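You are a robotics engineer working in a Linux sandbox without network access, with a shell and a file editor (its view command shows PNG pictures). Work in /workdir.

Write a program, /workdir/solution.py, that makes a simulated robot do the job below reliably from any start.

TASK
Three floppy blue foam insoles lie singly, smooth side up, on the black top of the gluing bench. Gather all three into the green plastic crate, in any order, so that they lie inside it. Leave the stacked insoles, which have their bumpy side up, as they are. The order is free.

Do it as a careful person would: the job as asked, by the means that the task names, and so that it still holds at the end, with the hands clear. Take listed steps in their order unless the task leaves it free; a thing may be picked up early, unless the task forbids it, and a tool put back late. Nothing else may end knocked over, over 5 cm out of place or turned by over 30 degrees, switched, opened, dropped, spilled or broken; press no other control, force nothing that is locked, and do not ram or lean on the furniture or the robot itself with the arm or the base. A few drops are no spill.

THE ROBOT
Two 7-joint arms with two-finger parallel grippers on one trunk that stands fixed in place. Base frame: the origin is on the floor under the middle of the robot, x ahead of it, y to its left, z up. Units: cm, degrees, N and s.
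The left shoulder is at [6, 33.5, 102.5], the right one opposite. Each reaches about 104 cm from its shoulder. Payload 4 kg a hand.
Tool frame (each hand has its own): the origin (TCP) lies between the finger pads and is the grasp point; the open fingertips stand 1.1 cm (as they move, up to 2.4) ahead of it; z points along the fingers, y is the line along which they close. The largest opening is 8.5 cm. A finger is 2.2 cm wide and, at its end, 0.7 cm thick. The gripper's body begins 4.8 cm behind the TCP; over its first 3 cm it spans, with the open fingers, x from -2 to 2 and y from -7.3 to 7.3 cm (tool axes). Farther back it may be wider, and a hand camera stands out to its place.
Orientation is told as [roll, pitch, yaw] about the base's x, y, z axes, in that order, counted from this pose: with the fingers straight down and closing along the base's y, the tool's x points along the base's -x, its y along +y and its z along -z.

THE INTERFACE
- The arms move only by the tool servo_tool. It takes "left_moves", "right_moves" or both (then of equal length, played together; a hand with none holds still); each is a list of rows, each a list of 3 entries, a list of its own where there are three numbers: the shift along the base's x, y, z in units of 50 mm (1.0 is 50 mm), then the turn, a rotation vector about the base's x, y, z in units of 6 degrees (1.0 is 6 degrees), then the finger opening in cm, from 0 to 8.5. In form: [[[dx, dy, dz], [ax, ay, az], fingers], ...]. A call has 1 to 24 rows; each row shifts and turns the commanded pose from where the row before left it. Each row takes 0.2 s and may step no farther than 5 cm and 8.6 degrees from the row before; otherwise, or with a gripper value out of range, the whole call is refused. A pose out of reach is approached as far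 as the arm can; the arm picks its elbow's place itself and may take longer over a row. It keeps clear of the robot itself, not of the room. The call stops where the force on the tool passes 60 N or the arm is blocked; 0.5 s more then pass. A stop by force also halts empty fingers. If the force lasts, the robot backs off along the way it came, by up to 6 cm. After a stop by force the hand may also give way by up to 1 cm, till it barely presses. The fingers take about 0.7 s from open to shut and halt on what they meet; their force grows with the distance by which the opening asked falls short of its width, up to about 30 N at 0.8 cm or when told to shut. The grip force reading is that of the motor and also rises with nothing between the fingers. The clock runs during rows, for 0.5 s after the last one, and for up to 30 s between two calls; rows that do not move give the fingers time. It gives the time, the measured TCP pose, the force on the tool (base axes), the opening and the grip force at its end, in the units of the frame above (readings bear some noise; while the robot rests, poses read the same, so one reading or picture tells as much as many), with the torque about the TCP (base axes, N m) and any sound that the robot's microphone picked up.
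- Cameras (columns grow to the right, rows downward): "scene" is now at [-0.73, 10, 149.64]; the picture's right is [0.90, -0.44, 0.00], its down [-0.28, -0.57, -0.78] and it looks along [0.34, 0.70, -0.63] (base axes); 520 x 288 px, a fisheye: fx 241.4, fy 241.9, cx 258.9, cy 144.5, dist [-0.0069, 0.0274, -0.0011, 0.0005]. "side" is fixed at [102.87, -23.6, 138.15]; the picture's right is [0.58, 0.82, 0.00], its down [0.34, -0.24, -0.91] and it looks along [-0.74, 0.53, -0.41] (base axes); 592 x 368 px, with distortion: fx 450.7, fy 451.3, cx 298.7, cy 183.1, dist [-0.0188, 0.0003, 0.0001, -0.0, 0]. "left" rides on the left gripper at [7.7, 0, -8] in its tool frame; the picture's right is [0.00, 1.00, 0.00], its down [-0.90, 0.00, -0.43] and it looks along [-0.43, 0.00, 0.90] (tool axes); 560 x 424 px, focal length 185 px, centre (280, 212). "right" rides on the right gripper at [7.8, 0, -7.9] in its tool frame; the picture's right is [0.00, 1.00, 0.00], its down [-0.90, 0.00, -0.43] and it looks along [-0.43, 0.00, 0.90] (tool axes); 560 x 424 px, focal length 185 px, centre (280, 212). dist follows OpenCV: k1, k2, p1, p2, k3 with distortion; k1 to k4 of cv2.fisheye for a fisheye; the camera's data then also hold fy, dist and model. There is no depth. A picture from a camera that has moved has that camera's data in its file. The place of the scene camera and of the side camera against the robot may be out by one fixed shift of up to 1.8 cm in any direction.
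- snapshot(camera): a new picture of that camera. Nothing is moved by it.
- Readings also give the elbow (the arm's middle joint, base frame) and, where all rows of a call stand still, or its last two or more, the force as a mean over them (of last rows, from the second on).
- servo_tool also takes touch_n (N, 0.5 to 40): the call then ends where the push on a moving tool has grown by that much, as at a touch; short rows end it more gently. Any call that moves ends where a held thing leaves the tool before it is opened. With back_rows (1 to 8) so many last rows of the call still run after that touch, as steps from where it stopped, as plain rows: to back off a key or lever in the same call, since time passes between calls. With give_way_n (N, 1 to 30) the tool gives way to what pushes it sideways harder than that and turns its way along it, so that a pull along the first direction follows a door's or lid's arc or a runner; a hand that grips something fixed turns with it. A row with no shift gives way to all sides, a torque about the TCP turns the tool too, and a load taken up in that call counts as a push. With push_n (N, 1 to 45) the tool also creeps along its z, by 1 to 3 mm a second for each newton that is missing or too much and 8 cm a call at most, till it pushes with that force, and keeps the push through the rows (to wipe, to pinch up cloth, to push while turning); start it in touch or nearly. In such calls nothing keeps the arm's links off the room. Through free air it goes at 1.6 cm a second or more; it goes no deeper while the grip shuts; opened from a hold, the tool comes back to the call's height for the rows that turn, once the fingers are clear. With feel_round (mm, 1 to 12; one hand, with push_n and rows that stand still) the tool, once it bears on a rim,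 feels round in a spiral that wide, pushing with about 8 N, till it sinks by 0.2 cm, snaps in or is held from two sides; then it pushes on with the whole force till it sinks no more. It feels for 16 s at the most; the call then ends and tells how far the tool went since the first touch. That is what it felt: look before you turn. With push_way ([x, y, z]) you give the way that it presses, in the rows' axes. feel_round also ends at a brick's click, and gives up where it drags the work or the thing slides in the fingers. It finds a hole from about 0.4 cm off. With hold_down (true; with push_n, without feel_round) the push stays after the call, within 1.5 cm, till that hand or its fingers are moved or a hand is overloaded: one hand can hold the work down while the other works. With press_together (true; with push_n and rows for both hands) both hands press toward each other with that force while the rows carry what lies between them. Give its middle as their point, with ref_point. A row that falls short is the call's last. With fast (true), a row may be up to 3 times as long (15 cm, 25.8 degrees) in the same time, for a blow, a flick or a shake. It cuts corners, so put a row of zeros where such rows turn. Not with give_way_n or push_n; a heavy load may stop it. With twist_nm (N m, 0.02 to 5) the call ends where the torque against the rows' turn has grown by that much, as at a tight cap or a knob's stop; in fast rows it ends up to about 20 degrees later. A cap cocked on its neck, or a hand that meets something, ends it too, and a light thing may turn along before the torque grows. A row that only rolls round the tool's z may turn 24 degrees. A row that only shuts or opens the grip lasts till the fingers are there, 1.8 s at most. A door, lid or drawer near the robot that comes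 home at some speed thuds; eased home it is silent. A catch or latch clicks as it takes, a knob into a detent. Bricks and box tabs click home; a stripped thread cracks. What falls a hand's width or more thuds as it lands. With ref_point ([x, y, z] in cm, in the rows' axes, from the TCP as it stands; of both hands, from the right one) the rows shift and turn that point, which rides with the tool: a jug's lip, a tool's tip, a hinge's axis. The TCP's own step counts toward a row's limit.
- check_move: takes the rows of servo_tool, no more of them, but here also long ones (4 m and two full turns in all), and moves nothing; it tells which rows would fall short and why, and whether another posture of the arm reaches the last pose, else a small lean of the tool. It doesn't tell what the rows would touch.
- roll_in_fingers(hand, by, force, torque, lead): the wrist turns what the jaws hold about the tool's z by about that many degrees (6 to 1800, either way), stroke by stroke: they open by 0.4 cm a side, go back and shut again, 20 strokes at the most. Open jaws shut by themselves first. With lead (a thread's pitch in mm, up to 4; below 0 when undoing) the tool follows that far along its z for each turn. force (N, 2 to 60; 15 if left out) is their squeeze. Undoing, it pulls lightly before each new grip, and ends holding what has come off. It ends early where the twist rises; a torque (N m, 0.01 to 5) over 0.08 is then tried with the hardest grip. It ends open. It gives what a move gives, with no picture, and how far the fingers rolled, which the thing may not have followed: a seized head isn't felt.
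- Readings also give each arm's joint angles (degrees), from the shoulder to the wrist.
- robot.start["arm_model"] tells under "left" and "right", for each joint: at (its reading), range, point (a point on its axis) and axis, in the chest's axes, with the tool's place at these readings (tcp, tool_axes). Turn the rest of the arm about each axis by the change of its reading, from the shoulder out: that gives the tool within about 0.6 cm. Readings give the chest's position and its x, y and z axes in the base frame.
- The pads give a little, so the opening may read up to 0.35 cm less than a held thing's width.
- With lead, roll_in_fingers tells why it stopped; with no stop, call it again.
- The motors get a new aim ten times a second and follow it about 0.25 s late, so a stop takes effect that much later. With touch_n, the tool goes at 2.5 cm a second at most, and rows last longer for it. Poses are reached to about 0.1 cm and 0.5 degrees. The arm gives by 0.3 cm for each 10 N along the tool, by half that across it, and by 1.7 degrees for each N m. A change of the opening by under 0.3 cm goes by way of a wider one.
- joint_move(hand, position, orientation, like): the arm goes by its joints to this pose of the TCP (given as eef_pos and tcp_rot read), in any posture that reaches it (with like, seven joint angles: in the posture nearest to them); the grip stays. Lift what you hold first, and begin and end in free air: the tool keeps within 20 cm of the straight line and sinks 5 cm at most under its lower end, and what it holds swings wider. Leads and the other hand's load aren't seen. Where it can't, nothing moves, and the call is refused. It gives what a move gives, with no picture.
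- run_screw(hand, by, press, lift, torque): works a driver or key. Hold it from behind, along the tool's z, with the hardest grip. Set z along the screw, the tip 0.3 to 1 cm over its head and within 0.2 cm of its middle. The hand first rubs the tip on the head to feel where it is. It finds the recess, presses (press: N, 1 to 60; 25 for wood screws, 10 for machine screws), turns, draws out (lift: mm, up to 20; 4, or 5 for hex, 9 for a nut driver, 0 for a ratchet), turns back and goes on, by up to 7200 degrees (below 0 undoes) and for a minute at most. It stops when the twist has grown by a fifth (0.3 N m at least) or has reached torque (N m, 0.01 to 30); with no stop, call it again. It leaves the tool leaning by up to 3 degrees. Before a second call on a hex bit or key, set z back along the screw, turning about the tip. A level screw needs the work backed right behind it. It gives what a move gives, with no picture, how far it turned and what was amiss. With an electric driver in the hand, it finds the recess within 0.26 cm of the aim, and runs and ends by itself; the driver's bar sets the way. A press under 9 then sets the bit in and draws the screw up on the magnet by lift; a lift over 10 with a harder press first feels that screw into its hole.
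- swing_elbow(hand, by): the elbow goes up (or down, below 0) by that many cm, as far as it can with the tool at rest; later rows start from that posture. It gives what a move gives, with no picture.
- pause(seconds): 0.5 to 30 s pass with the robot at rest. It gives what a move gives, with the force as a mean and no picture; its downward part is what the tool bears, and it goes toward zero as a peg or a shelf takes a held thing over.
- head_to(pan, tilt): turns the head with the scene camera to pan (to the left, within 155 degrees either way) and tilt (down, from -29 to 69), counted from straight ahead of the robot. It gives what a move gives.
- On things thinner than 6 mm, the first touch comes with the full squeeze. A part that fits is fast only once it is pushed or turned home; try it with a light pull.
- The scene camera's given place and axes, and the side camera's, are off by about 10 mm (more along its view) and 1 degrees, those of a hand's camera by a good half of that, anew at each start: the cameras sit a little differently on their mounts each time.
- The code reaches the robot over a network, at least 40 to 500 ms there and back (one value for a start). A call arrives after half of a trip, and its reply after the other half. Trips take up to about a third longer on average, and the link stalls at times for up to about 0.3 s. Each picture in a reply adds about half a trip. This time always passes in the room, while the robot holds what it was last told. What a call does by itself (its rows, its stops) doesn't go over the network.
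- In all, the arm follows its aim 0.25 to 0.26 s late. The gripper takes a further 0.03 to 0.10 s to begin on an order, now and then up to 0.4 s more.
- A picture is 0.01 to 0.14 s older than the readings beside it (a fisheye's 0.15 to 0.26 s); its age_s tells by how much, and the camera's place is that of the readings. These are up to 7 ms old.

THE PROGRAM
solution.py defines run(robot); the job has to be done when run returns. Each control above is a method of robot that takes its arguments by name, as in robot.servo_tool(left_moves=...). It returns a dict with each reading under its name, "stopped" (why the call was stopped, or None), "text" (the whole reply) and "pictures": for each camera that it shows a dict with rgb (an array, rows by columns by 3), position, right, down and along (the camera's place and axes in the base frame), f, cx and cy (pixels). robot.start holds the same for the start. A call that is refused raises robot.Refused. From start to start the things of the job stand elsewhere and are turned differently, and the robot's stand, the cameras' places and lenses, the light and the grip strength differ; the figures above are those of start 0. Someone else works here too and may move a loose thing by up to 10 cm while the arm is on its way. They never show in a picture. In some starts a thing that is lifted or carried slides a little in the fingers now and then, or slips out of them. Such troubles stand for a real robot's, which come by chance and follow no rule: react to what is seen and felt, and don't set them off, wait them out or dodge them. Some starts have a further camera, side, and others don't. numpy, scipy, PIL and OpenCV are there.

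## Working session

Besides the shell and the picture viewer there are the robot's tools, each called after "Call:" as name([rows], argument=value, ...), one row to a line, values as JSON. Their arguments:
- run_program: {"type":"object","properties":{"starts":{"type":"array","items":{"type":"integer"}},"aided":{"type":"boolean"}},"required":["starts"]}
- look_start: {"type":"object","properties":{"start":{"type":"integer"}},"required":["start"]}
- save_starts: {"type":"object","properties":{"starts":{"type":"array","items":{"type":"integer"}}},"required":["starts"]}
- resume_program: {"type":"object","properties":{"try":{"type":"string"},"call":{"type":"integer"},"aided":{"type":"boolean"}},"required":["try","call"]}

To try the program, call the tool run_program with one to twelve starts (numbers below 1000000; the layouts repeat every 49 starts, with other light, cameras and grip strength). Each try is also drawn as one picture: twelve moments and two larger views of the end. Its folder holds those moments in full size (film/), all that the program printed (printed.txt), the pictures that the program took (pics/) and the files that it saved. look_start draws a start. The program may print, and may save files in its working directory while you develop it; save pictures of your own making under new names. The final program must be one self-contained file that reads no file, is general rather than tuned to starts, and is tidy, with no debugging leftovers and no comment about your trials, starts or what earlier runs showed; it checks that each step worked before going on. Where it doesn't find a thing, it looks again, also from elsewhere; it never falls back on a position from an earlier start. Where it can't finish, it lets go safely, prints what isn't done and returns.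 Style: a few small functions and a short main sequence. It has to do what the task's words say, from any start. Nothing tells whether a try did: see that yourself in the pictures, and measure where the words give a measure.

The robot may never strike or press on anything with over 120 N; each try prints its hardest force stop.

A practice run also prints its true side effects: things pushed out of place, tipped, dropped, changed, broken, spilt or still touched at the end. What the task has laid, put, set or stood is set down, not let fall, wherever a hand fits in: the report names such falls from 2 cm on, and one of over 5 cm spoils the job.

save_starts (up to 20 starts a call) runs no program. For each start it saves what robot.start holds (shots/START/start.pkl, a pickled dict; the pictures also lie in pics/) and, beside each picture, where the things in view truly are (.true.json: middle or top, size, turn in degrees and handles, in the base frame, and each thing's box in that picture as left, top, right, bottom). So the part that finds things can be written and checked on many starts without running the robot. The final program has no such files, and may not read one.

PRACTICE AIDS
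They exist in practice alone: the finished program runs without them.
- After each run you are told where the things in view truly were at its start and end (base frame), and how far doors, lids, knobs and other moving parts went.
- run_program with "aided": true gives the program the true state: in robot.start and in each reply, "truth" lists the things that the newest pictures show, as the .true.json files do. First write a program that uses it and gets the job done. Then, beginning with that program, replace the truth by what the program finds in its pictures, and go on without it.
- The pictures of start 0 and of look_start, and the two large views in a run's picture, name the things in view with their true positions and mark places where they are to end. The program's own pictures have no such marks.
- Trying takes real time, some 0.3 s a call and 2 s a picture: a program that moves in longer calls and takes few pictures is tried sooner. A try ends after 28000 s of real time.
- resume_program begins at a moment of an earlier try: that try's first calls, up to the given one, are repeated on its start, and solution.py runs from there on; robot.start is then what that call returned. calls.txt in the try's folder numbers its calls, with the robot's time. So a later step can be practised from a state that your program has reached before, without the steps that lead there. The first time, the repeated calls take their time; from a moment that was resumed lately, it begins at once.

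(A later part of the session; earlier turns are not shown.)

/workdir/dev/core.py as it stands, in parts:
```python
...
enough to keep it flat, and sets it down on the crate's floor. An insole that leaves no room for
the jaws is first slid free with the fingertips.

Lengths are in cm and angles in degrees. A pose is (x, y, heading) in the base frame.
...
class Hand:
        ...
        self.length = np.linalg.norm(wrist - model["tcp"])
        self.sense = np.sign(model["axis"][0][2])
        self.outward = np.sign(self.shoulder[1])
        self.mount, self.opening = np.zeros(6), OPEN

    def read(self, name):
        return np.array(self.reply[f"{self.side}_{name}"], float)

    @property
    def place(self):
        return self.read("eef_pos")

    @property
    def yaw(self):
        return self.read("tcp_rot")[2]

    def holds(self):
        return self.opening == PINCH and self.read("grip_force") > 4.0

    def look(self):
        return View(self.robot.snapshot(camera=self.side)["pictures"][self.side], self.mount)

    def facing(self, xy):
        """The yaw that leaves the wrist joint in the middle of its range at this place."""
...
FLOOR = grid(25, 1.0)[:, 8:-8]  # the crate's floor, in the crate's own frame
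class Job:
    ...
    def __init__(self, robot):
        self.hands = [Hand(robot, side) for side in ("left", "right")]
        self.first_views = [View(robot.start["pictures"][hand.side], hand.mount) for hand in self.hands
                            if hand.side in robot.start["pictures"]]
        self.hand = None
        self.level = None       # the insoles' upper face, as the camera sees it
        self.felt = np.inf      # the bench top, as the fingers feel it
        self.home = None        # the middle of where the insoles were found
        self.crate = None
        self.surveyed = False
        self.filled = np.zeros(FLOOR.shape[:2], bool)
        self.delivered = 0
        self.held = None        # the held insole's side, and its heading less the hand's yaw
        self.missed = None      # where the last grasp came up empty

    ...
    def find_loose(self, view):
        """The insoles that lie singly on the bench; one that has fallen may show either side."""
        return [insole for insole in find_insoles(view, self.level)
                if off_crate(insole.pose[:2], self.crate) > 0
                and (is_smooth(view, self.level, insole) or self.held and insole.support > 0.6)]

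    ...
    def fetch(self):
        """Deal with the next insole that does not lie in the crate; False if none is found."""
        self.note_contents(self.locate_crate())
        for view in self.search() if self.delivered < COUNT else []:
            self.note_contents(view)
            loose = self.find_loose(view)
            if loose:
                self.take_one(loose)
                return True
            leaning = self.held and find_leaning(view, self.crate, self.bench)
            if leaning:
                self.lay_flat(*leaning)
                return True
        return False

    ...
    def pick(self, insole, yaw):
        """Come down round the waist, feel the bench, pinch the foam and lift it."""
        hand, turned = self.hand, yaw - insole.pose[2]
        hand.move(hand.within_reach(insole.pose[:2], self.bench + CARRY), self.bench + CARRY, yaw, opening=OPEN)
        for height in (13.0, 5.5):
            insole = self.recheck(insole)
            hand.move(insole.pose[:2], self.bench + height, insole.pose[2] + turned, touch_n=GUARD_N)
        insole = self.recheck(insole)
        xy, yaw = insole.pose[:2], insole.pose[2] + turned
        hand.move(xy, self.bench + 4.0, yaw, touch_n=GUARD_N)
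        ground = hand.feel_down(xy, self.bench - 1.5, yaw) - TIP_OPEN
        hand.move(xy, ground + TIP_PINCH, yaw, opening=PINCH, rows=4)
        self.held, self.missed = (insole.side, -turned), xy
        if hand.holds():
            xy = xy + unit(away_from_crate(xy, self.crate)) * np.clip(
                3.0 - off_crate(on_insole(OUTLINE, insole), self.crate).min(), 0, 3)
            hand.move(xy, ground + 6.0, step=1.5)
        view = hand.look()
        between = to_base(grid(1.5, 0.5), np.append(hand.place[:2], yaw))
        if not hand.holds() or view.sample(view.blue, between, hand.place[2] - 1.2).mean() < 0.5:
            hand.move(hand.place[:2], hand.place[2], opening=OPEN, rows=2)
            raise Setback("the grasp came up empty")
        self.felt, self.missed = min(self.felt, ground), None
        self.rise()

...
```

Call:
run_program(starts=[3,5,6,7,8,10,13,15,16,26], aided=true)

```text
start 3: the program ran to its end; ended at 312 s after 137 calls; force stops 0; side effects: none; picture: runs/044_start3/film.png
truly, at the start (base frame, cm): size 43 right insole middle [44.4, 28.0, 72.5]; spare crate top [39.0, 70.3, 73.2], turned 169.0 degrees; size 43 right insole middle [44.4, 40.0, 72.5]; size 43 right insole middle [44.4, 16.0, 72.5]
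truly, at the end (base frame, cm): size 43 right insole middle [29.1, 72.9, 73.7]; spare crate top [39.0, 70.3, 73.2], turned 169.0 degrees; size 43 right insole middle [38.2, 69.8, 73.7]; size 43 right insole middle [49.4, 67.6, 73.7]
truly, parts that move: glue roller turns from 0 (shut) to 360 (open) degrees: 0 at the start, 0 to 0 on the way, 0 at the end; pressure roller turns from 0 (shut) to 360 (open) degrees: 0 at the start, 0 to 0 on the way, 0 at the end
Setback: EMULATED slip
Done: all three insoles lie in the crate.

start 5: the program ran to its end; ended at 225 s after 101 calls; force stops 0; side effects: none; picture: runs/044_start5/film.png
truly, at the start (base frame, cm): size 43 right insole middle [39.4, 23.0, 72.5]; spare crate top [28.3, 76.7, 73.2], turned 17.0 degrees; size 43 right insole middle [39.4, 35.0, 72.5]; size 43 right insole middle [39.4, 11.0, 72.5]
truly, at the end (base frame, cm): size 43 right insole middle [16.0, 76.2, 73.7]; spare crate top [28.3, 76.7, 73.2], turned 17.0 degrees; size 43 right insole middle [27.7, 80.1, 73.7]; size 43 right insole middle [22.0, 70.1, 76.4]
truly, parts that move: glue roller turns from 0 (shut) to 360 (open) degrees: 0 at the start, 0 to 0 on the way, 0 at the end; pressure roller turns from 0 (shut) to 360 (open) degrees: 0 at the start, 0 to 0 on the way, 0 at the end; gluer switch turns from -45 (shut) to 45 (open) degrees: -45 at the start, -45 to -45 on the way, -45 at the end; belt switch turns from -45 (shut) to 45 (open) degrees: -45 at the start, -45 to -45 on the way, -45 at the end
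Setback: EMULATED slip
Done: all three insoles lie in the crate.

start 6: the program ran to its end; ended at 196 s after 87 calls; force stops 0; side effects: none; picture: runs/044_start6/film.png
truly, at the start (base frame, cm): size 43 right insole middle [39.4, 23.0, 72.5]; spare crate top [33.4, 75.3, 73.2], turned -12.0 degrees; size 43 right insole middle [39.4, 35.0, 72.5]; size 43 right insole middle [39.4, 11.0, 72.5]
truly, at the end (base frame, cm): size 43 right insole middle [32.8, 74.5, 73.7]; spare crate top [33.4, 75.3, 73.2], turned -12.0 degrees; size 43 right insole middle [33.2, 59.2, 77.3]; size 43 right insole middle [43.5, 72.4, 73.7]
truly, parts that move: glue roller turns from 0 (shut) to 360 (open) degrees: 0 at the start, 0 to 0 on the way, 0 at the end; pressure roller turns from 0 (shut) to 360 (open) degrees: 0 at the start, 0 to 0 on the way, 0 at the end; heater switch turns from -45 (shut) to 45 (open) degrees: -45 at the start, -45 to -45 on the way, -45 at the end
Setback: EMULATED slip
Done: all three insoles lie in the crate.

start 7: the program ran to its end; ended at 287 s after 124 calls; force stops 0; side effects: none; picture: runs/044_start7/film.png
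truly, at the start (base frame, cm): size 43 right insole middle [39.4, 23.0, 72.5]; spare crate top [29.9, 75.1, 73.2], turned 166.0 degrees; size 43 right insole middle [39.4, 35.0, 72.5]; size 43 right insole middle [39.4, 11.0, 72.5]
truly, at the end (base frame, cm): size 43 right insole middle [29.6, 74.8, 73.7]; spare crate top [30.0, 75.2, 73.2], turned 167.0 degrees; size 43 right insole middle [18.7, 77.6, 73.7]; size 43 right insole middle [40.0, 72.0, 73.7]
truly, parts that move: glue roller turns from 0 (shut) to 360 (open) degrees: 0 at the start, 0 to 0 on the way, 0 at the end; pressure roller turns from 0 (shut) to 360 (open) degrees: 0 at the start, 0 to 0 on the way, 0 at the end; gluer switch turns from -45 (shut) to 45 (open) degrees: -45 at the start, -45 to -45 on the way, -45 at the end; belt switch turns from -45 (shut) to 45 (open) degrees: -45 at the start, -45 to -45 on the way, -45 at the end; belt speed dial turns from -45 (shut) to 45 (open) degrees: -45 at the start, -45 to -45 on the way, -45 at the end
Setback: EMULATED slip
Setback: the hand fell short of its aim
Done: all three insoles lie in the crate.

start 8: the program ran to its end; ended at 253 s after 111 calls; force stops 0; side effects: none; picture: runs/044_start8/film.png
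truly, at the start (base frame, cm): size 43 right insole middle [39.4, 23.0, 72.5]; spare crate top [28.1, 74.1, 73.2], turned -19.0 degrees; size 43 right insole middle [39.4, 35.0, 72.5]; size 43 right insole middle [39.4, 11.0, 72.5]
truly, at the end (base frame, cm): size 43 right insole middle [27.6, 74.0, 73.7]; spare crate top [28.1, 74.1, 73.2], turned -19.0 degrees; size 43 right insole middle [48.1, 53.0, 92.4]; size 43 right insole middle [37.9, 70.1, 73.7]
truly, parts that move: glue roller turns from 0 (shut) to 360 (open) degrees: 0 at the start, 0 to 0 on the way, 0 at the end; pressure roller turns from 0 (shut) to 360 (open) degrees: 0 at the start, 0 to 0 on the way, 0 at the end; gluer switch turns from -45 (shut) to 45 (open) degrees: -45 at the start, -45 to -45 on the way, -45 at the end; belt switch turns from -45 (shut) to 45 (open) degrees: -45 at the start, -45 to -45 on the way, -45 at the end; belt speed dial turns from -45 (shut) to 45 (open) degrees: -45 at the start, -45 to -45 on the way, -45 at the end
Setback: EMULATED slip
Not done: only 2 of the 3 insoles are seen to lie in the crate.

start 10: the program ran to its end; ended at 259 s after 125 calls; force stops 0; side effects: none; picture: runs/044_start10/film.png
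truly, at the start (base frame, cm): size 43 right insole middle [39.4, 18.0, 72.5]; spare crate top [31.5, 69.1, 73.2], turned 43.0 degrees; size 43 right insole middle [39.4, 30.0, 72.5]; size 43 right insole middle [39.4, 6.0, 72.5]
truly, at the end (base frame, cm): size 43 right insole middle [23.5, 60.5, 73.7]; spare crate top [31.5, 69.1, 73.2], turned 42.0 degrees; size 43 right insole middle [31.2, 68.3, 73.7]; size 43 right insole middle [39.8, 75.5, 73.7]
truly, parts that move: glue roller turns from 0 (shut) to 360 (open) degrees: 0 at the start, 0 to 0 on the way, 0 at the end; pressure roller turns from 0 (shut) to 360 (open) degrees: 0 at the start, 0 to 0 on the way, 0 at the end; gluer switch turns from -45 (shut) to 45 (open) degrees: -45 at the start, -45 to -45 on the way, -45 at the end; belt switch turns from -45 (shut) to 45 (open) degrees: -45 at the start, -45 to -45 on the way, -45 at the end; belt speed dial turns from -45 (shut) to 45 (open) degrees: -45 at the start, -45 to -45 on the way, -45 at the end; heater switch turns from -45 (shut) to 45 (open) degrees: -45 at the start, -45 to -45 on the way, -45 at the end
Setback: EMULATED slip
Done: all three insoles lie in the crate.

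start 13: the program ran to its end; ended at 248 s after 113 calls; force stops 0; side effects: insole on the floor; picture: runs/044_start13/film.png
truly, at the start (base frame, cm): size 43 right insole middle [39.4, 23.0, 72.5]; spare crate top [30.9, 80.9, 73.2], turned 43.0 degrees; size 43 right insole middle [39.4, 35.0, 72.5]; size 43 right insole middle [39.4, 11.0, 72.5]
truly, at the end (base frame, cm): size 43 right insole middle [22.8, 72.8, 73.7]; spare crate top [30.9, 80.9, 73.2], turned 43.0 degrees; size 43 right insole middle [31.0, 79.8, 73.7]; size 43 right insole middle [18.5, 47.1, 0.4]
truly, parts that move: glue roller turns from 0 (shut) to 360 (open) degrees: 0 at the start, 0 to 0 on the way, 0 at the end; pressure roller turns from 0 (shut) to 360 (open) degrees: 0 at the start, 0 to 0 on the way, 0 at the end; gluer switch turns from -45 (shut) to 45 (open) degrees: -45 at the start, -45 to -45 on the way, -45 at the end; belt switch turns from -45 (shut) to 45 (open) degrees: -45 at the start, -45 to -45 on the way, -45 at the end; belt speed dial turns from -45 (shut) to 45 (open) degrees: -45 at the start, -45 to -45 on the way, -45 at the end; heater switch turns from -45 (shut) to 45 (open) degrees: -45 at the start, -45 to -45 on the way, -45 at the end
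Setback: EMULATED slip
Not done: only 2 of the 3 insoles are seen to lie in the crate.

start 15: the program ran to its end; ended at 270 s after 129 calls; force stops 0; side effects: none; picture: runs/044_start15/film.png
truly, at the start (base frame, cm): size 43 right insole middle [39.4, 18.0, 72.5]; spare crate top [28.1, 71.8, 73.2], turned 70.0 degrees; size 43 right insole middle [39.4, 30.0, 72.5]; size 43 right insole middle [39.4, 6.0, 72.5]
truly, at the end (base frame, cm): size 43 right insole middle [24.1, 62.1, 73.7]; spare crate top [28.1, 71.8, 73.2], turned 70.0 degrees; size 43 right insole middle [28.5, 72.7, 73.7]; size 43 right insole middle [32.0, 82.9, 73.7]
truly, parts that move: pressure roller turns from 0 (shut) to 360 (open) degrees: 0 at the start, 0 to 0 on the way, 0 at the end; glue roller turns from 0 (shut) to 360 (open) degrees: 0 at the start, 0 to 0 on the way, 0 at the end; belt switch turns from -45 (shut) to 45 (open) degrees: -45 at the start, -45 to -45 on the way, -45 at the end; gluer switch turns from -45 (shut) to 45 (open) degrees: -45 at the start, -45 to -45 on the way, -45 at the end; belt speed dial turns from -45 (shut) to 45 (open) degrees: -45 at the start, -45 to -45 on the way, -45 at the end; heater switch turns from -45 (shut) to 45 (open) degrees: -45 at the start, -45 to -45 on the way, -45 at the end; temperature dial turns from -45 (shut) to 45 (open) degrees: 0 at the start, 0 to 0 on the way, 0 at the end
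Setback: EMULATED slip
Done: all three insoles lie in the crate.

start 16: the program ran to its end; ended at 260 s after 113 calls; force stops 0; side effects: insole on the floor; picture: runs/044_start16/film.png
truly, at the start (base frame, cm): size 43 right insole middle [39.4, 23.0, 72.5]; spare crate top [31.8, 78.1, 73.2], turned -87.0 degrees; size 43 right insole middle [39.4, 35.0, 72.5]; size 43 right insole middle [39.4, 11.0, 72.5]
truly, at the end (base frame, cm): size 43 right insole middle [14.0, 50.1, 0.5]; spare crate top [31.8, 78.1, 73.2], turned -87.0 degrees; size 43 right insole middle [31.2, 78.6, 73.7]; size 43 right insole middle [32.0, 67.7, 73.7]
truly, parts that move: glue roller turns from 0 (shut) to 360 (open) degrees: 0 at the start, 0 to 0 on the way, 0 at the end; pressure roller turns from 0 (shut) to 360 (open) degrees: 0 at the start, 0 to 0 on the way, 0 at the end; gluer switch turns from -45 (shut) to 45 (open) degrees: -45 at the start, -45 to -45 on the way, -45 at the end; belt switch turns from -45 (shut) to 45 (open) degrees: -45 at the start, -45 to -45 on the way, -45 at the end; belt speed dial turns from -45 (shut) to 45 (open) degrees: -45 at the start, -45 to -45 on the way, -45 at the end
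Setback: EMULATED slip
Not done: only 2 of the 3 insoles are seen to lie in the crate.

start 26: the program ran to its end; ended at 296 s after 129 calls; force stops 0; side effects: none; picture: runs/044_start26/film.png
truly, at the start (base frame, cm): size 43 right insole middle [39.4, 18.0, 72.5]; spare crate top [32.0, 69.8, 73.2], turned 43.0 degrees; size 43 right insole middle [39.4, 30.0, 72.5]; size 43 right insole middle [39.4, 6.0, 72.5]; spare crate middle [32.0, 69.8, 82.0], turned 43.0 degrees
truly, at the end (base frame, cm): size 43 right insole middle [24.0, 61.1, 73.7]; spare crate top [32.0, 69.8, 73.2], turned 43.0 degrees; size 43 right insole middle [32.1, 69.1, 73.7]; size 43 right insole middle [40.3, 76.5, 73.7]
truly, parts that move: gluer switch turns from -45 (shut) to 45 (open) degrees: -45 at the start, -45 to -45 on the way, -45 at the end; glue roller turns from 0 (shut) to 360 (open) degrees: 0 at the start, 0 to 0 on the way, 0 at the end; pressure roller turns from 0 (shut) to 360 (open) degrees: 0 at the start, 0 to 0 on the way, 0 at the end; belt switch turns from -45 (shut) to 45 (open) degrees: -45 at the start, -45 to -45 on the way, -45 at the end; belt speed dial turns from -45 (shut) to 45 (open) degrees: -45 at the start, -45 to -45 on the way, -45 at the end; heater switch turns from -45 (shut) to 45 (open) degrees: -45 at the start, -45 to -45 on the way, -45 at the end; temperature dial turns from -45 (shut) to 45 (open) degrees: 0 at the start, 0 to 0 on the way, 0 at the end
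Setback: EMULATED slip
Done: all three insoles lie in the crate.
```

```bash
cd /workdir && grep -c "leaning (" runs/044_*/log.txt; for s in 3 5 7 15 26; do echo "== $s"; grep -E "SLIP|!!|leaning \(|lay_flat|slide|deliver [0-9]" runs/044_start$s/log.txt | grep -v " snap " | sed 's/np.float64//g' | cut -c1-130; done
```

```text
runs/044_start10/log.txt:0
runs/044_start13/log.txt:0
runs/044_start15/log.txt:0
runs/044_start16/log.txt:0
runs/044_start26/log.txt:0
runs/044_start3/log.txt:1
runs/044_start5/log.txt:1
runs/044_start6/log.txt:0
runs/044_start7/log.txt:0
runs/044_start8/log.txt:0
== 3
  == deliver 1
SLIP at [52.07 40.81] 4.332726898702424
  == deliver 2
  == find_leaning (array([56.26, 47.43]), array([-0.53, -0.85]))
87 servo l t191 [49.71, 37.59, 97.92] [0.3, 0.3, 57.7] F [0.6, 0.2, -0.2] w 8.31 g 0.2  lay_flat/hover/move/steer
89 servo l t193 [49.85, 37.26, 98.23] [-0.3, -0.3, 57.8] F [-0.1, 0.6, -0.5] w 0.02 g 17.3  lay_flat/hover/move/steer
90 servo l t203 [52.39, 41.11, 75.79] [0.2, 0.2, 57.8] F [0.7, 0.6, 1.9] w 0.02 g 17.4 stopped in row 6 (left hand): the force on 
91 servo l t208 [47.43, 33.07, 75.43] [0.2, 0.2, 57.8] F [-0.4, -0.1, 0.1] w 0.02 g 18.0  _run_code/fetch/lay_flat/steer
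92 servo l t209 [47.43, 33.45, 98.28] [-0.3, -0.2, 58.3] F [0.8, 0.6, 0.0] w 0.02 g 18.0  lay_flat/rise/move/steer
93 servo l t210 [47.5, 33.32, 98.24] [0.0, 0.2, 58.3] F [1.2, -0.7, -0.2] w 6.88 g 0.1  lay_flat/rise/move/steer
  == lay_flat 
  == plan_slide [-3.54 -3.54]
99 servo l t225 [56.08, 34.97, 98.04] [0.2, 0.1, 77.4] F [0.4, -1.2, 0.2] w 8.53 g 0.0  slide/hover/move/steer
101 servo l t228 [55.97, 34.98, 98.18] [-0.3, -20.0, 78.2] F [-0.1, 1.6, -1.2] w 0.0 g 18.3  slide/hover/move/steer
102 servo l t236 [56.94, 39.0, 79.15] [0.2, -20.2, 78.0] F [-0.1, -0.3, -0.4] w 0.0 g 17.9  take_one/slide/move/steer
103 servo l t240 [56.88, 39.27, 75.34] [0.2, -20.2, 78.0] F [0.3, 0.7, 2.4] w 0.0 g 18.4 stopped in row 13 (left hand): the force 
104 servo l t242 [53.37, 35.75, 75.3] [-0.5, -20.2, 78.2] F [0.5, 1.8, 3.5] w 0.0 g 18.4  take_one/slide/move/steer
105 servo l t243 [53.3, 35.6, 78.09] [0.0, -19.6, 78.0] F [0.3, 0.1, 0.0] w 0.0 g 18.1  take_one/slide/move/steer
106 servo l t245 [53.22, 35.67, 98.39] [-0.1, -19.5, 78.0] F [0.9, 0.0, 0.5] w 0.0 g 17.8  slide/rise/move/steer
107 servo l t247 [53.39, 35.64, 98.27] [0.3, -0.2, 77.8] F [0.4, 0.4, 0.3] w 8.53 g 0.2  slide/rise/move/steer
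  == slide 
  == deliver 3
== 5
  == deliver 1
  == deliver 2
SLIP at [26.45 60.21] -6.7489963426791295
  == find_leaning (array([26.37, 56.31]), array([-0.37,  0.93]))
89 servo l t191 [21.81, 67.36, 96.76] [0.3, 0.0, -67.9] F [0.0, -0.4, 0.0] w 8.52 g 0.0  lay_flat/hover/move/steer
91 servo l t192 [21.78, 67.51, 96.86] [0.0, 0.0, -68.0] F [0.2, 0.2, 0.2] w 0.0 g 15.8  lay_flat/hover/move/steer
92 servo l t201 [23.67, 63.09, 78.77] [0.0, -0.1, -68.0] F [0.6, 1.4, 1.3] w 0.0 g 15.9 stopped in row 5 (left hand): the force on
93 servo l t206 [20.02, 72.05, 77.81] [0.0, -0.1, -68.0] F [0.1, 0.4, -0.1] w 0.0 g 15.4  _run_code/fetch/lay_flat/steer
94 servo l t208 [20.08, 71.97, 96.95] [0.1, 0.1, -68.0] F [0.6, -0.6, -0.1] w 0.0 g 15.7  lay_flat/rise/move/steer
95 servo l t209 [20.07, 71.99, 96.91] [0.0, 0.0, -68.0] F [0.1, -0.2, -0.3] w 8.5 g 0.1  lay_flat/rise/move/steer
  == lay_flat 
== 7
SLIP at [45.54 41.75] 6.755641770293066
  == deliver 1
  == deliver 2
  == plan_slide [ -3.36 -12.56]
87 servo l t196 [45.4, 45.33, 98.04] [0.1, -0.1, 74.8] F [0.0, -0.7, 0.3] w 8.55 g 0.0  slide/hover/move/steer
89 servo l t198 [45.65, 45.37, 97.65] [0.1, -19.7, 75.1] F [-0.7, 0.1, 0.3] w 0.0 g 19.3  slide/hover/move/steer
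90 servo l t206 [46.57, 49.28, 78.75] [-0.2, -20.2, 75.1] F [-0.3, -2.2, 3.8] w 0.0 g 19.3  take_one/slide/move/steer
91 servo l t209 [46.62, 49.4, 77.19] [-0.2, -20.7, 75.2] F [-0.7, -0.1, 4.3] w 0.0 g 19.0 stopped in row 7 (left hand): the force 
92 servo l t214 [43.04, 36.98, 75.4] [0.0, -19.7, 74.7] F [1.0, 2.4, 4.3] w 0.0 g 18.9  take_one/slide/move/steer
  !! slide the hand fell short of its aim
  == deliver 3
== 15
  == deliver 1
  == deliver 2
SLIP at [34.84 37.58] 4.557725848732494
  == plan_slide [ 2.33 -8.69]
91 servo l t185 [47.61, 38.8, 97.63] [0.0, 0.2, 158.8] F [0.6, 0.9, 0.8] w 8.51 g 0.1  slide/hover/move/steer
93 servo l t187 [47.7, 39.23, 96.87] [0.0, -19.9, 159.0] F [0.6, 0.1, -0.4] w 0.01 g 18.1  slide/hover/move/steer
94 servo l t196 [44.37, 40.58, 77.97] [0.1, -20.0, 159.0] F [1.0, -0.5, -0.2] w 0.01 g 18.3  take_one/slide/move/steer
95 servo l t199 [43.93, 40.53, 75.3] [0.0, -20.0, 159.0] F [-0.1, 0.4, 2.6] w 0.01 g 18.6 stopped in row 9 (left hand): the force 
96 servo l t203 [46.12, 32.08, 75.29] [-0.2, -20.1, 159.2] F [-0.4, 2.2, 4.4] w 0.01 g 19.0  take_one/slide/move/steer
97 servo l t204 [46.2, 31.71, 78.01] [0.0, -19.9, 159.0] F [-1.2, 0.3, 0.3] w 0.01 g 18.5  take_one/slide/move/steer
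98 servo l t206 [46.31, 31.26, 97.3] [0.1, -20.0, 159.0] F [-0.1, -1.1, -0.2] w 0.01 g 18.8  slide/rise/move/steer
99 servo l t208 [46.28, 31.48, 97.32] [-0.1, -0.3, 159.0] F [-0.5, 0.1, 0.2] w 8.5 g 0.0  slide/rise/move/steer
  == slide 
  == deliver 3
== 26
  == deliver 1
  == deliver 2
SLIP at [30.25 37.18] 5.564997151923723
  == plan_slide [ 1.81 -6.76]
89 servo l t204 [41.55, 39.71, 97.41] [0.4, -0.1, 132.1] F [-0.1, 0.6, -1.0] w 8.51 g 0.1  slide/hover/move/steer
91 servo l t206 [41.96, 39.45, 97.2] [-0.7, -19.7, 132.5] F [0.0, -0.2, -0.7] w 0.01 g 16.2  slide/hover/move/steer
92 servo l t215 [39.43, 42.83, 77.75] [0.5, -20.2, 131.7] F [-0.1, -0.5, 0.7] w 0.01 g 16.6  take_one/slide/move/steer
93 servo l t218 [39.11, 42.63, 75.31] [0.4, -20.1, 131.7] F [0.3, -1.3, 0.9] w 0.01 g 16.2 stopped in row 10 (left hand): the forc
94 servo l t221 [40.79, 36.04, 75.25] [-0.2, -20.2, 131.9] F [-0.9, 3.5, 3.2] w 0.01 g 16.4  take_one/slide/move/steer
95 servo l t222 [40.78, 35.81, 78.2] [0.0, -19.5, 132.3] F [0.8, -1.1, 0.2] w 0.01 g 15.9  take_one/slide/move/steer
96 servo l t224 [40.76, 35.75, 97.33] [-0.1, -19.4, 132.3] F [-0.8, -0.1, 0.2] w 0.01 g 16.3  slide/rise/move/steer
97 servo l t225 [41.03, 35.82, 97.21] [0.0, -0.1, 132.3] F [-0.1, -0.9, -0.4] w 8.02 g 0.0  slide/rise/move/steer
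  == slide 
  == deliver 3
```

```bash
cd /workdir && python3 - <<'E'
p='dev/core.py'; s=open(p).read()
def rep(a,b):
    global s
    assert s.count(a)==1,(a,s.count(a))
    s=s.replace(a,b)
rep('''the jaws is first slid free with the fingertips.
''','''the jaws is first slid free with the fingertips; one that slips out is sought and fetched again.
''')
rep('''        self.delivered = 0
''','''        self.grasped = 0
        self.delivered = 0
''')
rep('''    @property
    def count(self):
''','''    @property
    def lost_one(self):
        return self.grasped > self.delivered

    @property
    def count(self):
        """How many insoles lie in the crate: those set down, or more if its floor shows more."""
''')
rep('or self.held and insole.support > 0.6','or self.lost_one and insole.support > 0.6')
rep('leaning = self.held and find_leaning','leaning = self.lost_one and find_leaning')
rep('''        self.held, self.missed = (insole.side, -turned), xy
''','''        self.held, self.missed = (insole.side, -turned), xy
        self.grasped += 1
''')
rep('''        self.filled = np.zeros(FLOOR.shape[:2], bool)
''','''        self.filled = np.zeros(FLOOR.shape[:2], bool)  # where insoles cover the crate's floor
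''')
open(p,'w').write(s)
E
sed -n '/^def find_leaning/,/^# -.* moving/p;/^class Job/,$p' dev/core.py; awk 'length>115' dev/core.py | wc -l; wc -l dev/core.py; python3 -m pyflakes dev/core.py 2>&1 | head
```

```text
def find_leaning(view, crate, bench):
    """Where an insole leans on a wall of the crate, and its way down; None if none is seen to."""
    corners = to_base([(1, 1), (1, -1), (-1, -1), (-1, 1)] * CRATE_HALF, crate)
    rim = np.linspace(corners, np.roll(corners, 1, 0), 40).reshape(-1, 2)
    index, heading, extent = np.mgrid[:len(rim), :360:8, 8:26:2].reshape(3, -1, 1)
    top, way, eye = rim[index], unit(heading), view.origin[:2]
    share = np.linspace(0.1, 0.85, 10)
    spine = top + (extent * share)[..., None] * way
    z = bench + np.minimum(np.sqrt(LENGTH ** 2 - extent ** 2), CRATE_HEIGHT) * (1 - share)
    side = np.sign(off_crate(eye, crate))
    faces_camera = side * off_crate(0.9 * top + 0.1 * eye, crate) > 0.6
    stands_off = np.all(side * off_crate(spine, crate) > 5 * share, 1, keepdims=True)
    possible = faces_camera & stands_off & view.sample(view.blue, spine[:, :1], z[:, :1])
    score = sum(weight * np.mean(possible & view.sample(view.blue, spine + offset * unit(heading + 90), z), 1)
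                for offset, weight in ((-6, -0.2), (-2.5, 0.3), (0, 0.4), (2.5, 0.3), (6, -0.2)))
    if score.max() < 0.85:
        return None
    best = score > score.max() - 0.01
    return top[best, 0].mean(0), unit(bearing(way[best, 0].mean(0)))


# ---------------------------------------------------------------- moving
class Job:
    """What is known of the bench, the crate and the insoles, and the steps of the work."""

    def __init__(self, robot):
        self.hands = [Hand(robot, side) for side in ("left", "right")]
        self.first_views = [View(robot.start["pictures"][hand.side], hand.mount) for hand in self.hands
                            if hand.side in robot.start["pictures"]]
        self.hand = None
        self.level = None       # the insoles' upper face, as the camera sees it
        self.felt = np.inf      # the bench top, as the fingers feel it
        self.home = None        # the middle of where the insoles were found
        self.crate = None
        self.surveyed = False
        self.filled = np.zeros(FLOOR.shape[:2], bool)  # where insoles cover the crate's floor
        self.grasped = 0
        self.delivered = 0
        self.held = None        # the held insole's side, and its heading less the hand's yaw
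        self.missed = None      # where the last grasp came up empty

    @property
    def bench(self):
        return self.level - THICKNESS

    @property
    def lost_one(self):
        return self.grasped > self.delivered

    @property
    def count(self):
        """How many insoles lie in the crate: those set down, or more if its floor shows more."""
        return max(self.delivered, int(self.filled.sum() / AREA + 0.75))

    # ------------------------------------------------------------ looking

    def wide_views(self):
        """The pictures at hand, then pictures from a sweep of each arm."""
        yield from self.first_views
        for angle in (0, 45, 90):
            for hand in self.hands:
                spot = hand.shoulder[:2] + 40 * unit(hand.outward * angle)
                hand.travel(spot, max(hand.place[2], hand.shoulder[2] + 10), hand.facing(spot))
                yield hand.look()

    def get_bearings(self):
        """Find the insoles and the crate roughly, choose the hand and park the other."""
        views, insoles, crates = [], [], []
        for view in self.wide_views():
            views.append(view)
            if not insoles:
                self.level, insoles = find_level(view)
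            crates = [spot for _, spot in (crate_patch(v, self.bench) for v in views) if spot is not None]
            if insoles and crates:
                break
        else:
            raise Setback("the insoles or the crate are not in sight")
        self.home = np.mean([on_insole(CENTRE, insole) for insole in insoles], 0)
        self.crate = np.append(crates[0], 0.0)
        worker, idle = sorted(self.hands, key=lambda hand: max(apart(hand.shoulder, self.home),
                                                               apart(hand.shoulder, self.crate)))
        spot = idle.shoulder[:2] + 33 * unit(idle.outward * 35)
        idle.travel(spot, self.bench + LOOK + 6, idle.facing(spot) + idle.twist(idle.place[:2], idle.yaw) / 2)
        self.hand = worker

    def look_over(self, spot, height=LOOK, twist=0.0):
        """Bring the camera over a spot, as near as the arm allows, and take a picture."""
        hand, z = self.hand, self.bench + height
        yaw = hand.facing(spot) + twist
        xy = hand.within_reach(spot + CAMERA_OFFSET * unit(yaw), z)
        if abs(hand.read("joint angles")[2]) > 50 and not hand.holds():
            hand.move(hand.within_reach(hand.place[:2], self.bench + LOOK), self.bench + LOOK)
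            hand.travel(xy, max(z, self.bench + LOOK), yaw)
        hand.move(xy, z, yaw)
        return hand.look()

    def survey(self):
        """See the insoles from several sides, which also calibrates the hand's camera."""
        if self.hand is None:
            self.get_bearings()
        self.hand.mount, sightings = np.zeros(6), []
        sense = np.sign(self.hand.twist(self.hand.place[:2], self.hand.yaw))
        for sideways, height, twist in ((0, LOOK + 4, 120), (7, CARRY + 2, 40), (-7, LOOK, -50)):
            spot = self.home + sideways * unit(self.hand.facing(self.home) + 90)
            view = self.look_over(spot, height, sense * twist)
            insoles = find_smooth_insoles(view, self.level)
            sightings.append((view, insoles))
            if len(insoles) == COUNT:
                self.home = np.mean([on_insole(CENTRE, insole) for insole in insoles], 0)
        if not any(insoles for _, insoles in sightings):
            self.level = find_level(view)[0]
            raise Setback("the insoles are not in sight")
        mount, self.level, agreed = calibrate(sightings, self.level)
        if not agreed:
            raise Setback("the views of the insoles do not agree")
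        self.hand.mount = mount
        self.look_over(self.crate[:2])
        self.surveyed = True

    def locate_crate(self):
        """Measure the crate from where the hand is, and from above it if that is not enough."""
        views = []
        for twist in (None, 0, 60, -60):
            views.append(self.hand.look() if twist is None else self.look_over(self.crate[:2], LOOK, twist))
            crate = find_crate(views, self.bench, self.crate)
            if crate is not None:
                self.crate = crate
                return views[-1]
            spot = crate_patch(views[-1], self.bench)[1]
            if spot is not None and off_crate(spot, self.crate) > 0:
                self.crate = np.append(spot, self.crate[2])
        raise Setback("the crate is not clearly in sight")

    def note_contents(self, view):
        """Mark the parts of the crate's floor that a view from above shows covered."""
        if off_crate(view.origin[:2], self.crate) < -2:
            points, z = to_base(FLOOR, self.crate), self.level + CRATE_FLOOR
            filled = np.where(view.sample(~view.hand, points, z), view.sample(view.blue, points, z), self.filled)
            self.filled = cv2.morphologyEx(np.uint8(filled), cv2.MORPH_OPEN, np.ones((3, 3))) > 0

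    def search(self):
        """Views of where the insoles lay, of the crate and, if some are missing, from all round."""
        around = to_base([(1.4, 0), (0, 1.6), (-1.4, 0), (0, -1.6)] * CRATE_HALF, self.crate)
        for twist in (0, 70):
            yield from (self.look_over(spot, LOOK, twist) for spot in (self.home, self.crate[:2]))
            for spot in sorted(around, key=lambda spot: apart(spot, self.home)):
                if self.count >= COUNT:
                    return
                yield self.look_over(spot, LOOK, twist)

    def find_loose(self, view):
        """The insoles that lie singly on the bench; one that has fallen may show either side."""
        return [insole for insole in find_insoles(view, self.level)
                if off_crate(insole.pose[:2], self.crate) > 0
                and (is_smooth(view, self.level, insole) or self.lost_one and insole.support > 0.6)]

    # ------------------------------------------------------------ picking up

    def plan_grasp(self, insole, others):
        """The room that the hand has to spare at an insole's waist, and its yaw there."""
        xy, options = insole.pose[:2], []
        for yaw in (insole.pose[2], insole.pose[2] + 180):
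            if abs(self.hand.twist(xy, yaw)) < MAX_TWIST:
                pose = np.append(xy, yaw)
                rooms = [off_crate(to_base(HAND_OUTLINE, pose), self.crate).min() - 1.3]
                rooms += [off_insole(to_base(FINGERTIPS, pose), other).min() - 0.4 for other in others]
                options.append((min(rooms), yaw))
        return max(options, key=lambda option: min(option[0], 0))

    def fetch(self):
        """Deal with the next insole that does not lie in the crate; False if none is found."""
        self.note_contents(self.locate_crate())
        for view in self.search() if self.delivered < COUNT else []:
            self.note_contents(view)
            loose = self.find_loose(view)
            if loose:
                self.take_one(loose)
                return True
            leaning = self.lost_one and find_leaning(view, self.crate, self.bench)
            if leaning:
                self.lay_flat(*leaning)
                return True
        return False

    def take_one(self, loose):
        """Pick up the insole that is easiest to grasp, or make room for that."""
        plans = [(insole, [other for other in loose if other is not insole]) for insole in loose]
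        insole, others = max(plans, key=lambda plan: (min(self.plan_grasp(*plan)[0], 0),
                                                      -off_crate(plan[0].pose[:2], self.crate)))
        room, yaw = self.plan_grasp(insole, others)
        missed_before = self.missed is not None and apart(self.missed, insole.pose) < 5
        self.missed = None
        if room < 0 or missed_before:
            self.slide(insole, others)
        else:
            self.pick(insole, yaw)

    def recheck(self, insole):
        """The insole's pose in a new picture; a setback if it no longer lies where it did."""
        seen = fit_insole(self.hand.look(), self.level, insole)
        if seen is None or apart(seen.pose, insole.pose) > 1.5 or abs(seen.pose[2] - insole.pose[2]) > 6:
            raise Setback("the insole is not where it was")
        return seen

    def pick(self, insole, yaw):
        """Come down round the waist, feel the bench, pinch the foam and lift it."""
        hand, turned = self.hand, yaw - insole.pose[2]
        hand.move(hand.within_reach(insole.pose[:2], self.bench + CARRY), self.bench + CARRY, yaw, opening=OPEN)
        for height in (13.0, 5.5):
            insole = self.recheck(insole)
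            hand.move(insole.pose[:2], self.bench + height, insole.pose[2] + turned, touch_n=GUARD_N)
        insole = self.recheck(insole)
        xy, yaw = insole.pose[:2], insole.pose[2] + turned
        hand.move(xy, self.bench + 4.0, yaw, touch_n=GUARD_N)
        ground = hand.feel_down(xy, self.bench - 1.5, yaw) - TIP_OPEN
        hand.move(xy, ground + TIP_PINCH, yaw, opening=PINCH, rows=4)
        self.held, self.missed = (insole.side, -turned), xy
        self.grasped += 1
        if hand.holds():
            xy = xy + unit(away_from_crate(xy, self.crate)) * np.clip(
                3.0 - off_crate(on_insole(OUTLINE, insole), self.crate).min(), 0, 3)
            hand.move(xy, ground + 6.0, step=1.5)
        view = hand.look()
        between = to_base(grid(1.5, 0.5), np.append(hand.place[:2], yaw))
        if not hand.holds() or view.sample(view.blue, between, hand.place[2] - 1.2).mean() < 0.5:
            hand.move(hand.place[:2], hand.place[2], opening=OPEN, rows=2)
            raise Setback("the grasp came up empty")
        self.felt, self.missed = min(self.felt, ground), None
        self.rise()

    def plan_slide(self, insole, others):
        """The shortest shift, toward the free bench, after which the insole can be grasped."""
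        def cost(shift):
            moved = Insole(insole.pose + np.append(shift, 0), insole.side)
            lack = max(1.5 - self.plan_grasp(moved, others)[0], 0)
            crowding = sum(overlap(moved, other) for other in others)
            squeezed = max(-off_crate(on_insole(OUTLINE[::4], moved), self.crate).min(), 0)
            return (10 * (lack + squeezed) + 50 * crowding + np.linalg.norm(shift)
                    + 0.7 * apart(on_insole(CENTRE, moved), self.home))

        return min((length * unit(angle) for length in range(3, 16, 2) for angle in range(0, 360, 15)), key=cost)

    def hover(self, spot, yaw, lean=0.0):
        """See that an insole is at the spot, and shut the fingers high above it."""
        hand, z = self.hand, self.bench + CARRY
        above = hand.within_reach(spot - 5 * unit(yaw), z)
        hand.move(above, z, yaw, opening=OPEN)
        view = hand.look()
        if view.sample(view.blue, spot + grid(1.0, 0.5), self.level).mean() < 0.6:
            raise Setback("the insole is not where it was")
        hand.move(above, z, yaw, lean=lean, opening=0.0)

    def slide(self, insole, others):
        """Press on the insole with shut fingers, leaning away from the crate, and draw it free."""
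        hand, shift, centre = self.hand, self.plan_slide(insole, others), on_insole(CENTRE, insole)
        yaw = hand.nearest_yaw(centre, away_from_crate(centre, self.crate) + 180)
        xy = centre - TIP_SHUT * np.sin(np.radians(LEAN)) * unit(yaw)
        self.hover(centre, yaw, LEAN)
        hand.move(xy, self.level + 6.0, yaw, lean=LEAN, touch_n=GUARD_N)
        z = hand.feel_down(xy, self.level, yaw, LEAN)
        hand.move(xy + shift, z, yaw, lean=LEAN, step=0.6, push_n=TOUCH_N, push_way=[0, 0, -1])
        hand.move(xy + shift, z + 3.0, yaw, lean=LEAN)
        self.rise()

    def lay_flat(self, top, way):
        """Stroke a leaning insole off the wall without pressing on the crate, which could tip."""
        self.filled[:] = False
        side, yaw = np.sign(off_crate(top + 5 * way, self.crate)), self.hand.nearest_yaw(top, bearing(-way))
        stroke = [xy for xy in top + np.outer(np.arange(7, 24), way)
                  if np.min(side * off_crate(to_base(HAND_OUTLINE, [*xy, yaw]), self.crate)) > 1.5][:11]
        if not stroke:
            raise Setback("the hand has no room at the leaning insole")
        z = self.felt + THICKNESS + TIP_SHUT + (CRATE_FLOOR + 1.5 * THICKNESS) * (side < 0)
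        self.hover(stroke[0], yaw)
        for xy in (stroke[0], stroke[-1]):
            self.hand.steer(xy, z, yaw, touch_n=STROKE_N)
        self.rise()

    # ------------------------------------------------------------ setting down

    def slots(self, yaw):
        """Hand poses for three insoles side by side across the crate, as far as the arm reaches."""
        across = -MIDLENGTH * unit(yaw + self.held[1])
        places = [(u, to_base([u, 0], self.crate) + across) for u in np.arange(-SLOT_LIMIT, SLOT_LIMIT + 0.1, 0.5)]
        low = [u for u, xy in places if self.hand.reaches(xy, self.bench + 7)]
        high = [xy for u, xy in places if self.hand.reaches(xy, self.bench + CARRY)]
        if not high:
            return []
        pitch = min(SLOT_PITCH, (low[-1] - low[0]) / 2)
        middle = np.clip(0, low[0] + pitch, low[-1] - pitch)
        spots = [to_base([middle + step * pitch, 0], self.crate) + across for step in (0, 1, -1)]
        return [Slot(xy, yaw, min(high, key=lambda entry: apart(entry, xy)), pitch) for xy in spots
                if abs(self.hand.twist(xy, yaw)) < MAX_TWIST]

    def lying_at(self, xy, yaw):
        """The held insole, were the hand at this pose."""
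        return Insole(np.append(xy, yaw + self.held[1]), self.held[0])

    def taken(self, slot):
        """The share of the held insole that would lie on others in this slot."""
        covered = to_base(FLOOR[self.filled], self.crate)
        return np.sum(off_insole(covered, self.lying_at(slot.xy, slot.yaw)) < 0) / AREA

    def choose_slot(self):
        """The freest slot, the inner ones and those that need little twist first."""
        options = self.slots(self.crate[2] + 90) + self.slots(self.crate[2] - 90)
        if not options:
            raise Setback("the crate is out of reach")
        return min(options, key=lambda slot: (
            -round(slot.pitch), round(10 * self.taken(slot)), round(apart(slot.xy, self.crate) / 6),
            abs(self.hand.twist(slot.xy, slot.yaw)) // 90, apart(slot.xy, self.home)))

    def deliver(self):
        """Carry the held insole over the crate, set it on the floor and see that it lies there."""
        hand, slot, crate = self.hand, self.choose_slot(), self.crate
        above = hand.within_reach(slot.xy, self.bench + LOOK)
        hand.move(above, self.bench + LOOK, slot.yaw)
        self.locate_crate()
        if apart(crate, self.crate) > 1.0 or abs(crate[2] - self.crate[2]) > 3:
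            raise Setback("the crate is not where it was")
        hand.move(slot.entry, self.bench + CARRY, slot.yaw)
        ground = self.felt + CRATE_FLOOR + THICKNESS * (self.taken(slot) > 0.05)
        hand.move(slot.xy, ground + 5.5, slot.yaw, touch_n=GUARD_N)
        lying = self.set_down(ground)
        hand.move(slot.entry, self.bench + CARRY, slot.yaw, opening=OPEN)
        hand.move(above, self.bench + LOOK)
        view = hand.look()
        if view.sample(view.blue, on_insole(FACE, lying), ground + THICKNESS).mean() < 0.6:
            raise Setback("the insole is not seen where it was set down")
        if find_leaning(view, self.crate, self.bench):
            raise Setback("an insole leans on the crate's wall")
        self.delivered += 1

    def set_down(self, ground):
        """Lower the held insole till it all but rests, let go and rise clear; gives its place."""
        hand, xy = self.hand, self.hand.place[:2]
        hand.steer(xy, ground + TIP_PINCH + 0.4, step=0.4, touch_n=TOUCH_N)
        if not hand.holds():
            raise Setback("the insole left the fingers")
        lying = self.lying_at(xy, hand.yaw)
        hand.move(xy, hand.place[2], opening=RELEASE, rows=4)
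        hand.move(xy, ground + PEEL, step=0.8)
        if fit_insole(hand.look(), ground + THICKNESS, lying) is None:
            for sideways in (2.5, -2.5):  # foam may cling to a pad: rub it off against the ground
                hand.steer(xy + sideways * unit(hand.yaw + 90), ground + 3.0, touch_n=TOUCH_N)
                hand.move(xy, ground + PEEL, step=0.8)
        return lying

    def rise(self):
        """Bring the hand upright and above the crate's rim; empty fingers open there."""
        hand, z = self.hand, self.bench + CARRY
        lean, opening = -hand.read("tcp_rot")[1], PINCH if hand.holds() else OPEN
        if hand.place[2] < z - 1:
            hand.move(hand.within_reach(hand.place[:2], z), z, lean=lean)
        if abs(lean) > 2 or opening != hand.opening:
            hand.move(hand.place[:2], hand.place[2], opening=opening)

    def step(self):
        """Do what is due next; False once nothing more can be done."""
        if not self.surveyed:
            self.survey()
            return True
        self.rise()
        if self.hand.holds():
            self.deliver()
            return True
        return self.fetch()

    def withdraw(self):
        """Put back anything still held and leave the hand high over the bench."""
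        if self.hand is None:
            return
        self.rise()
        if self.hand.holds():
            self.hand.move(self.home, self.bench + CARRY)
            self.hand.move(self.home, self.bench + 7.0, touch_n=GUARD_N)
            self.set_down(self.felt)
            self.rise()
        self.hand.move(self.hand.within_reach(self.home, self.bench + LOOK), self.bench + LOOK,
                       self.hand.facing(self.home))


def run(robot):
    job = Job(robot)
    for _ in range(MAX_STEPS):
        try:
            if not job.step():
                break
        except (Setback, robot.Refused) as setback:
            print("Setback:", setback)
    try:
        job.withdraw()
    except (Setback, robot.Refused) as setback:
        print("Could not withdraw the hand:", setback)
    if job.count >= COUNT:
        print("Done: all three insoles lie in the crate.")
    else:
        print(f"Not done: only {job.count} of the {COUNT} insoles are seen to lie in the crate.")
0
843 dev/core.py
python3.13: No module named pyflakes
```

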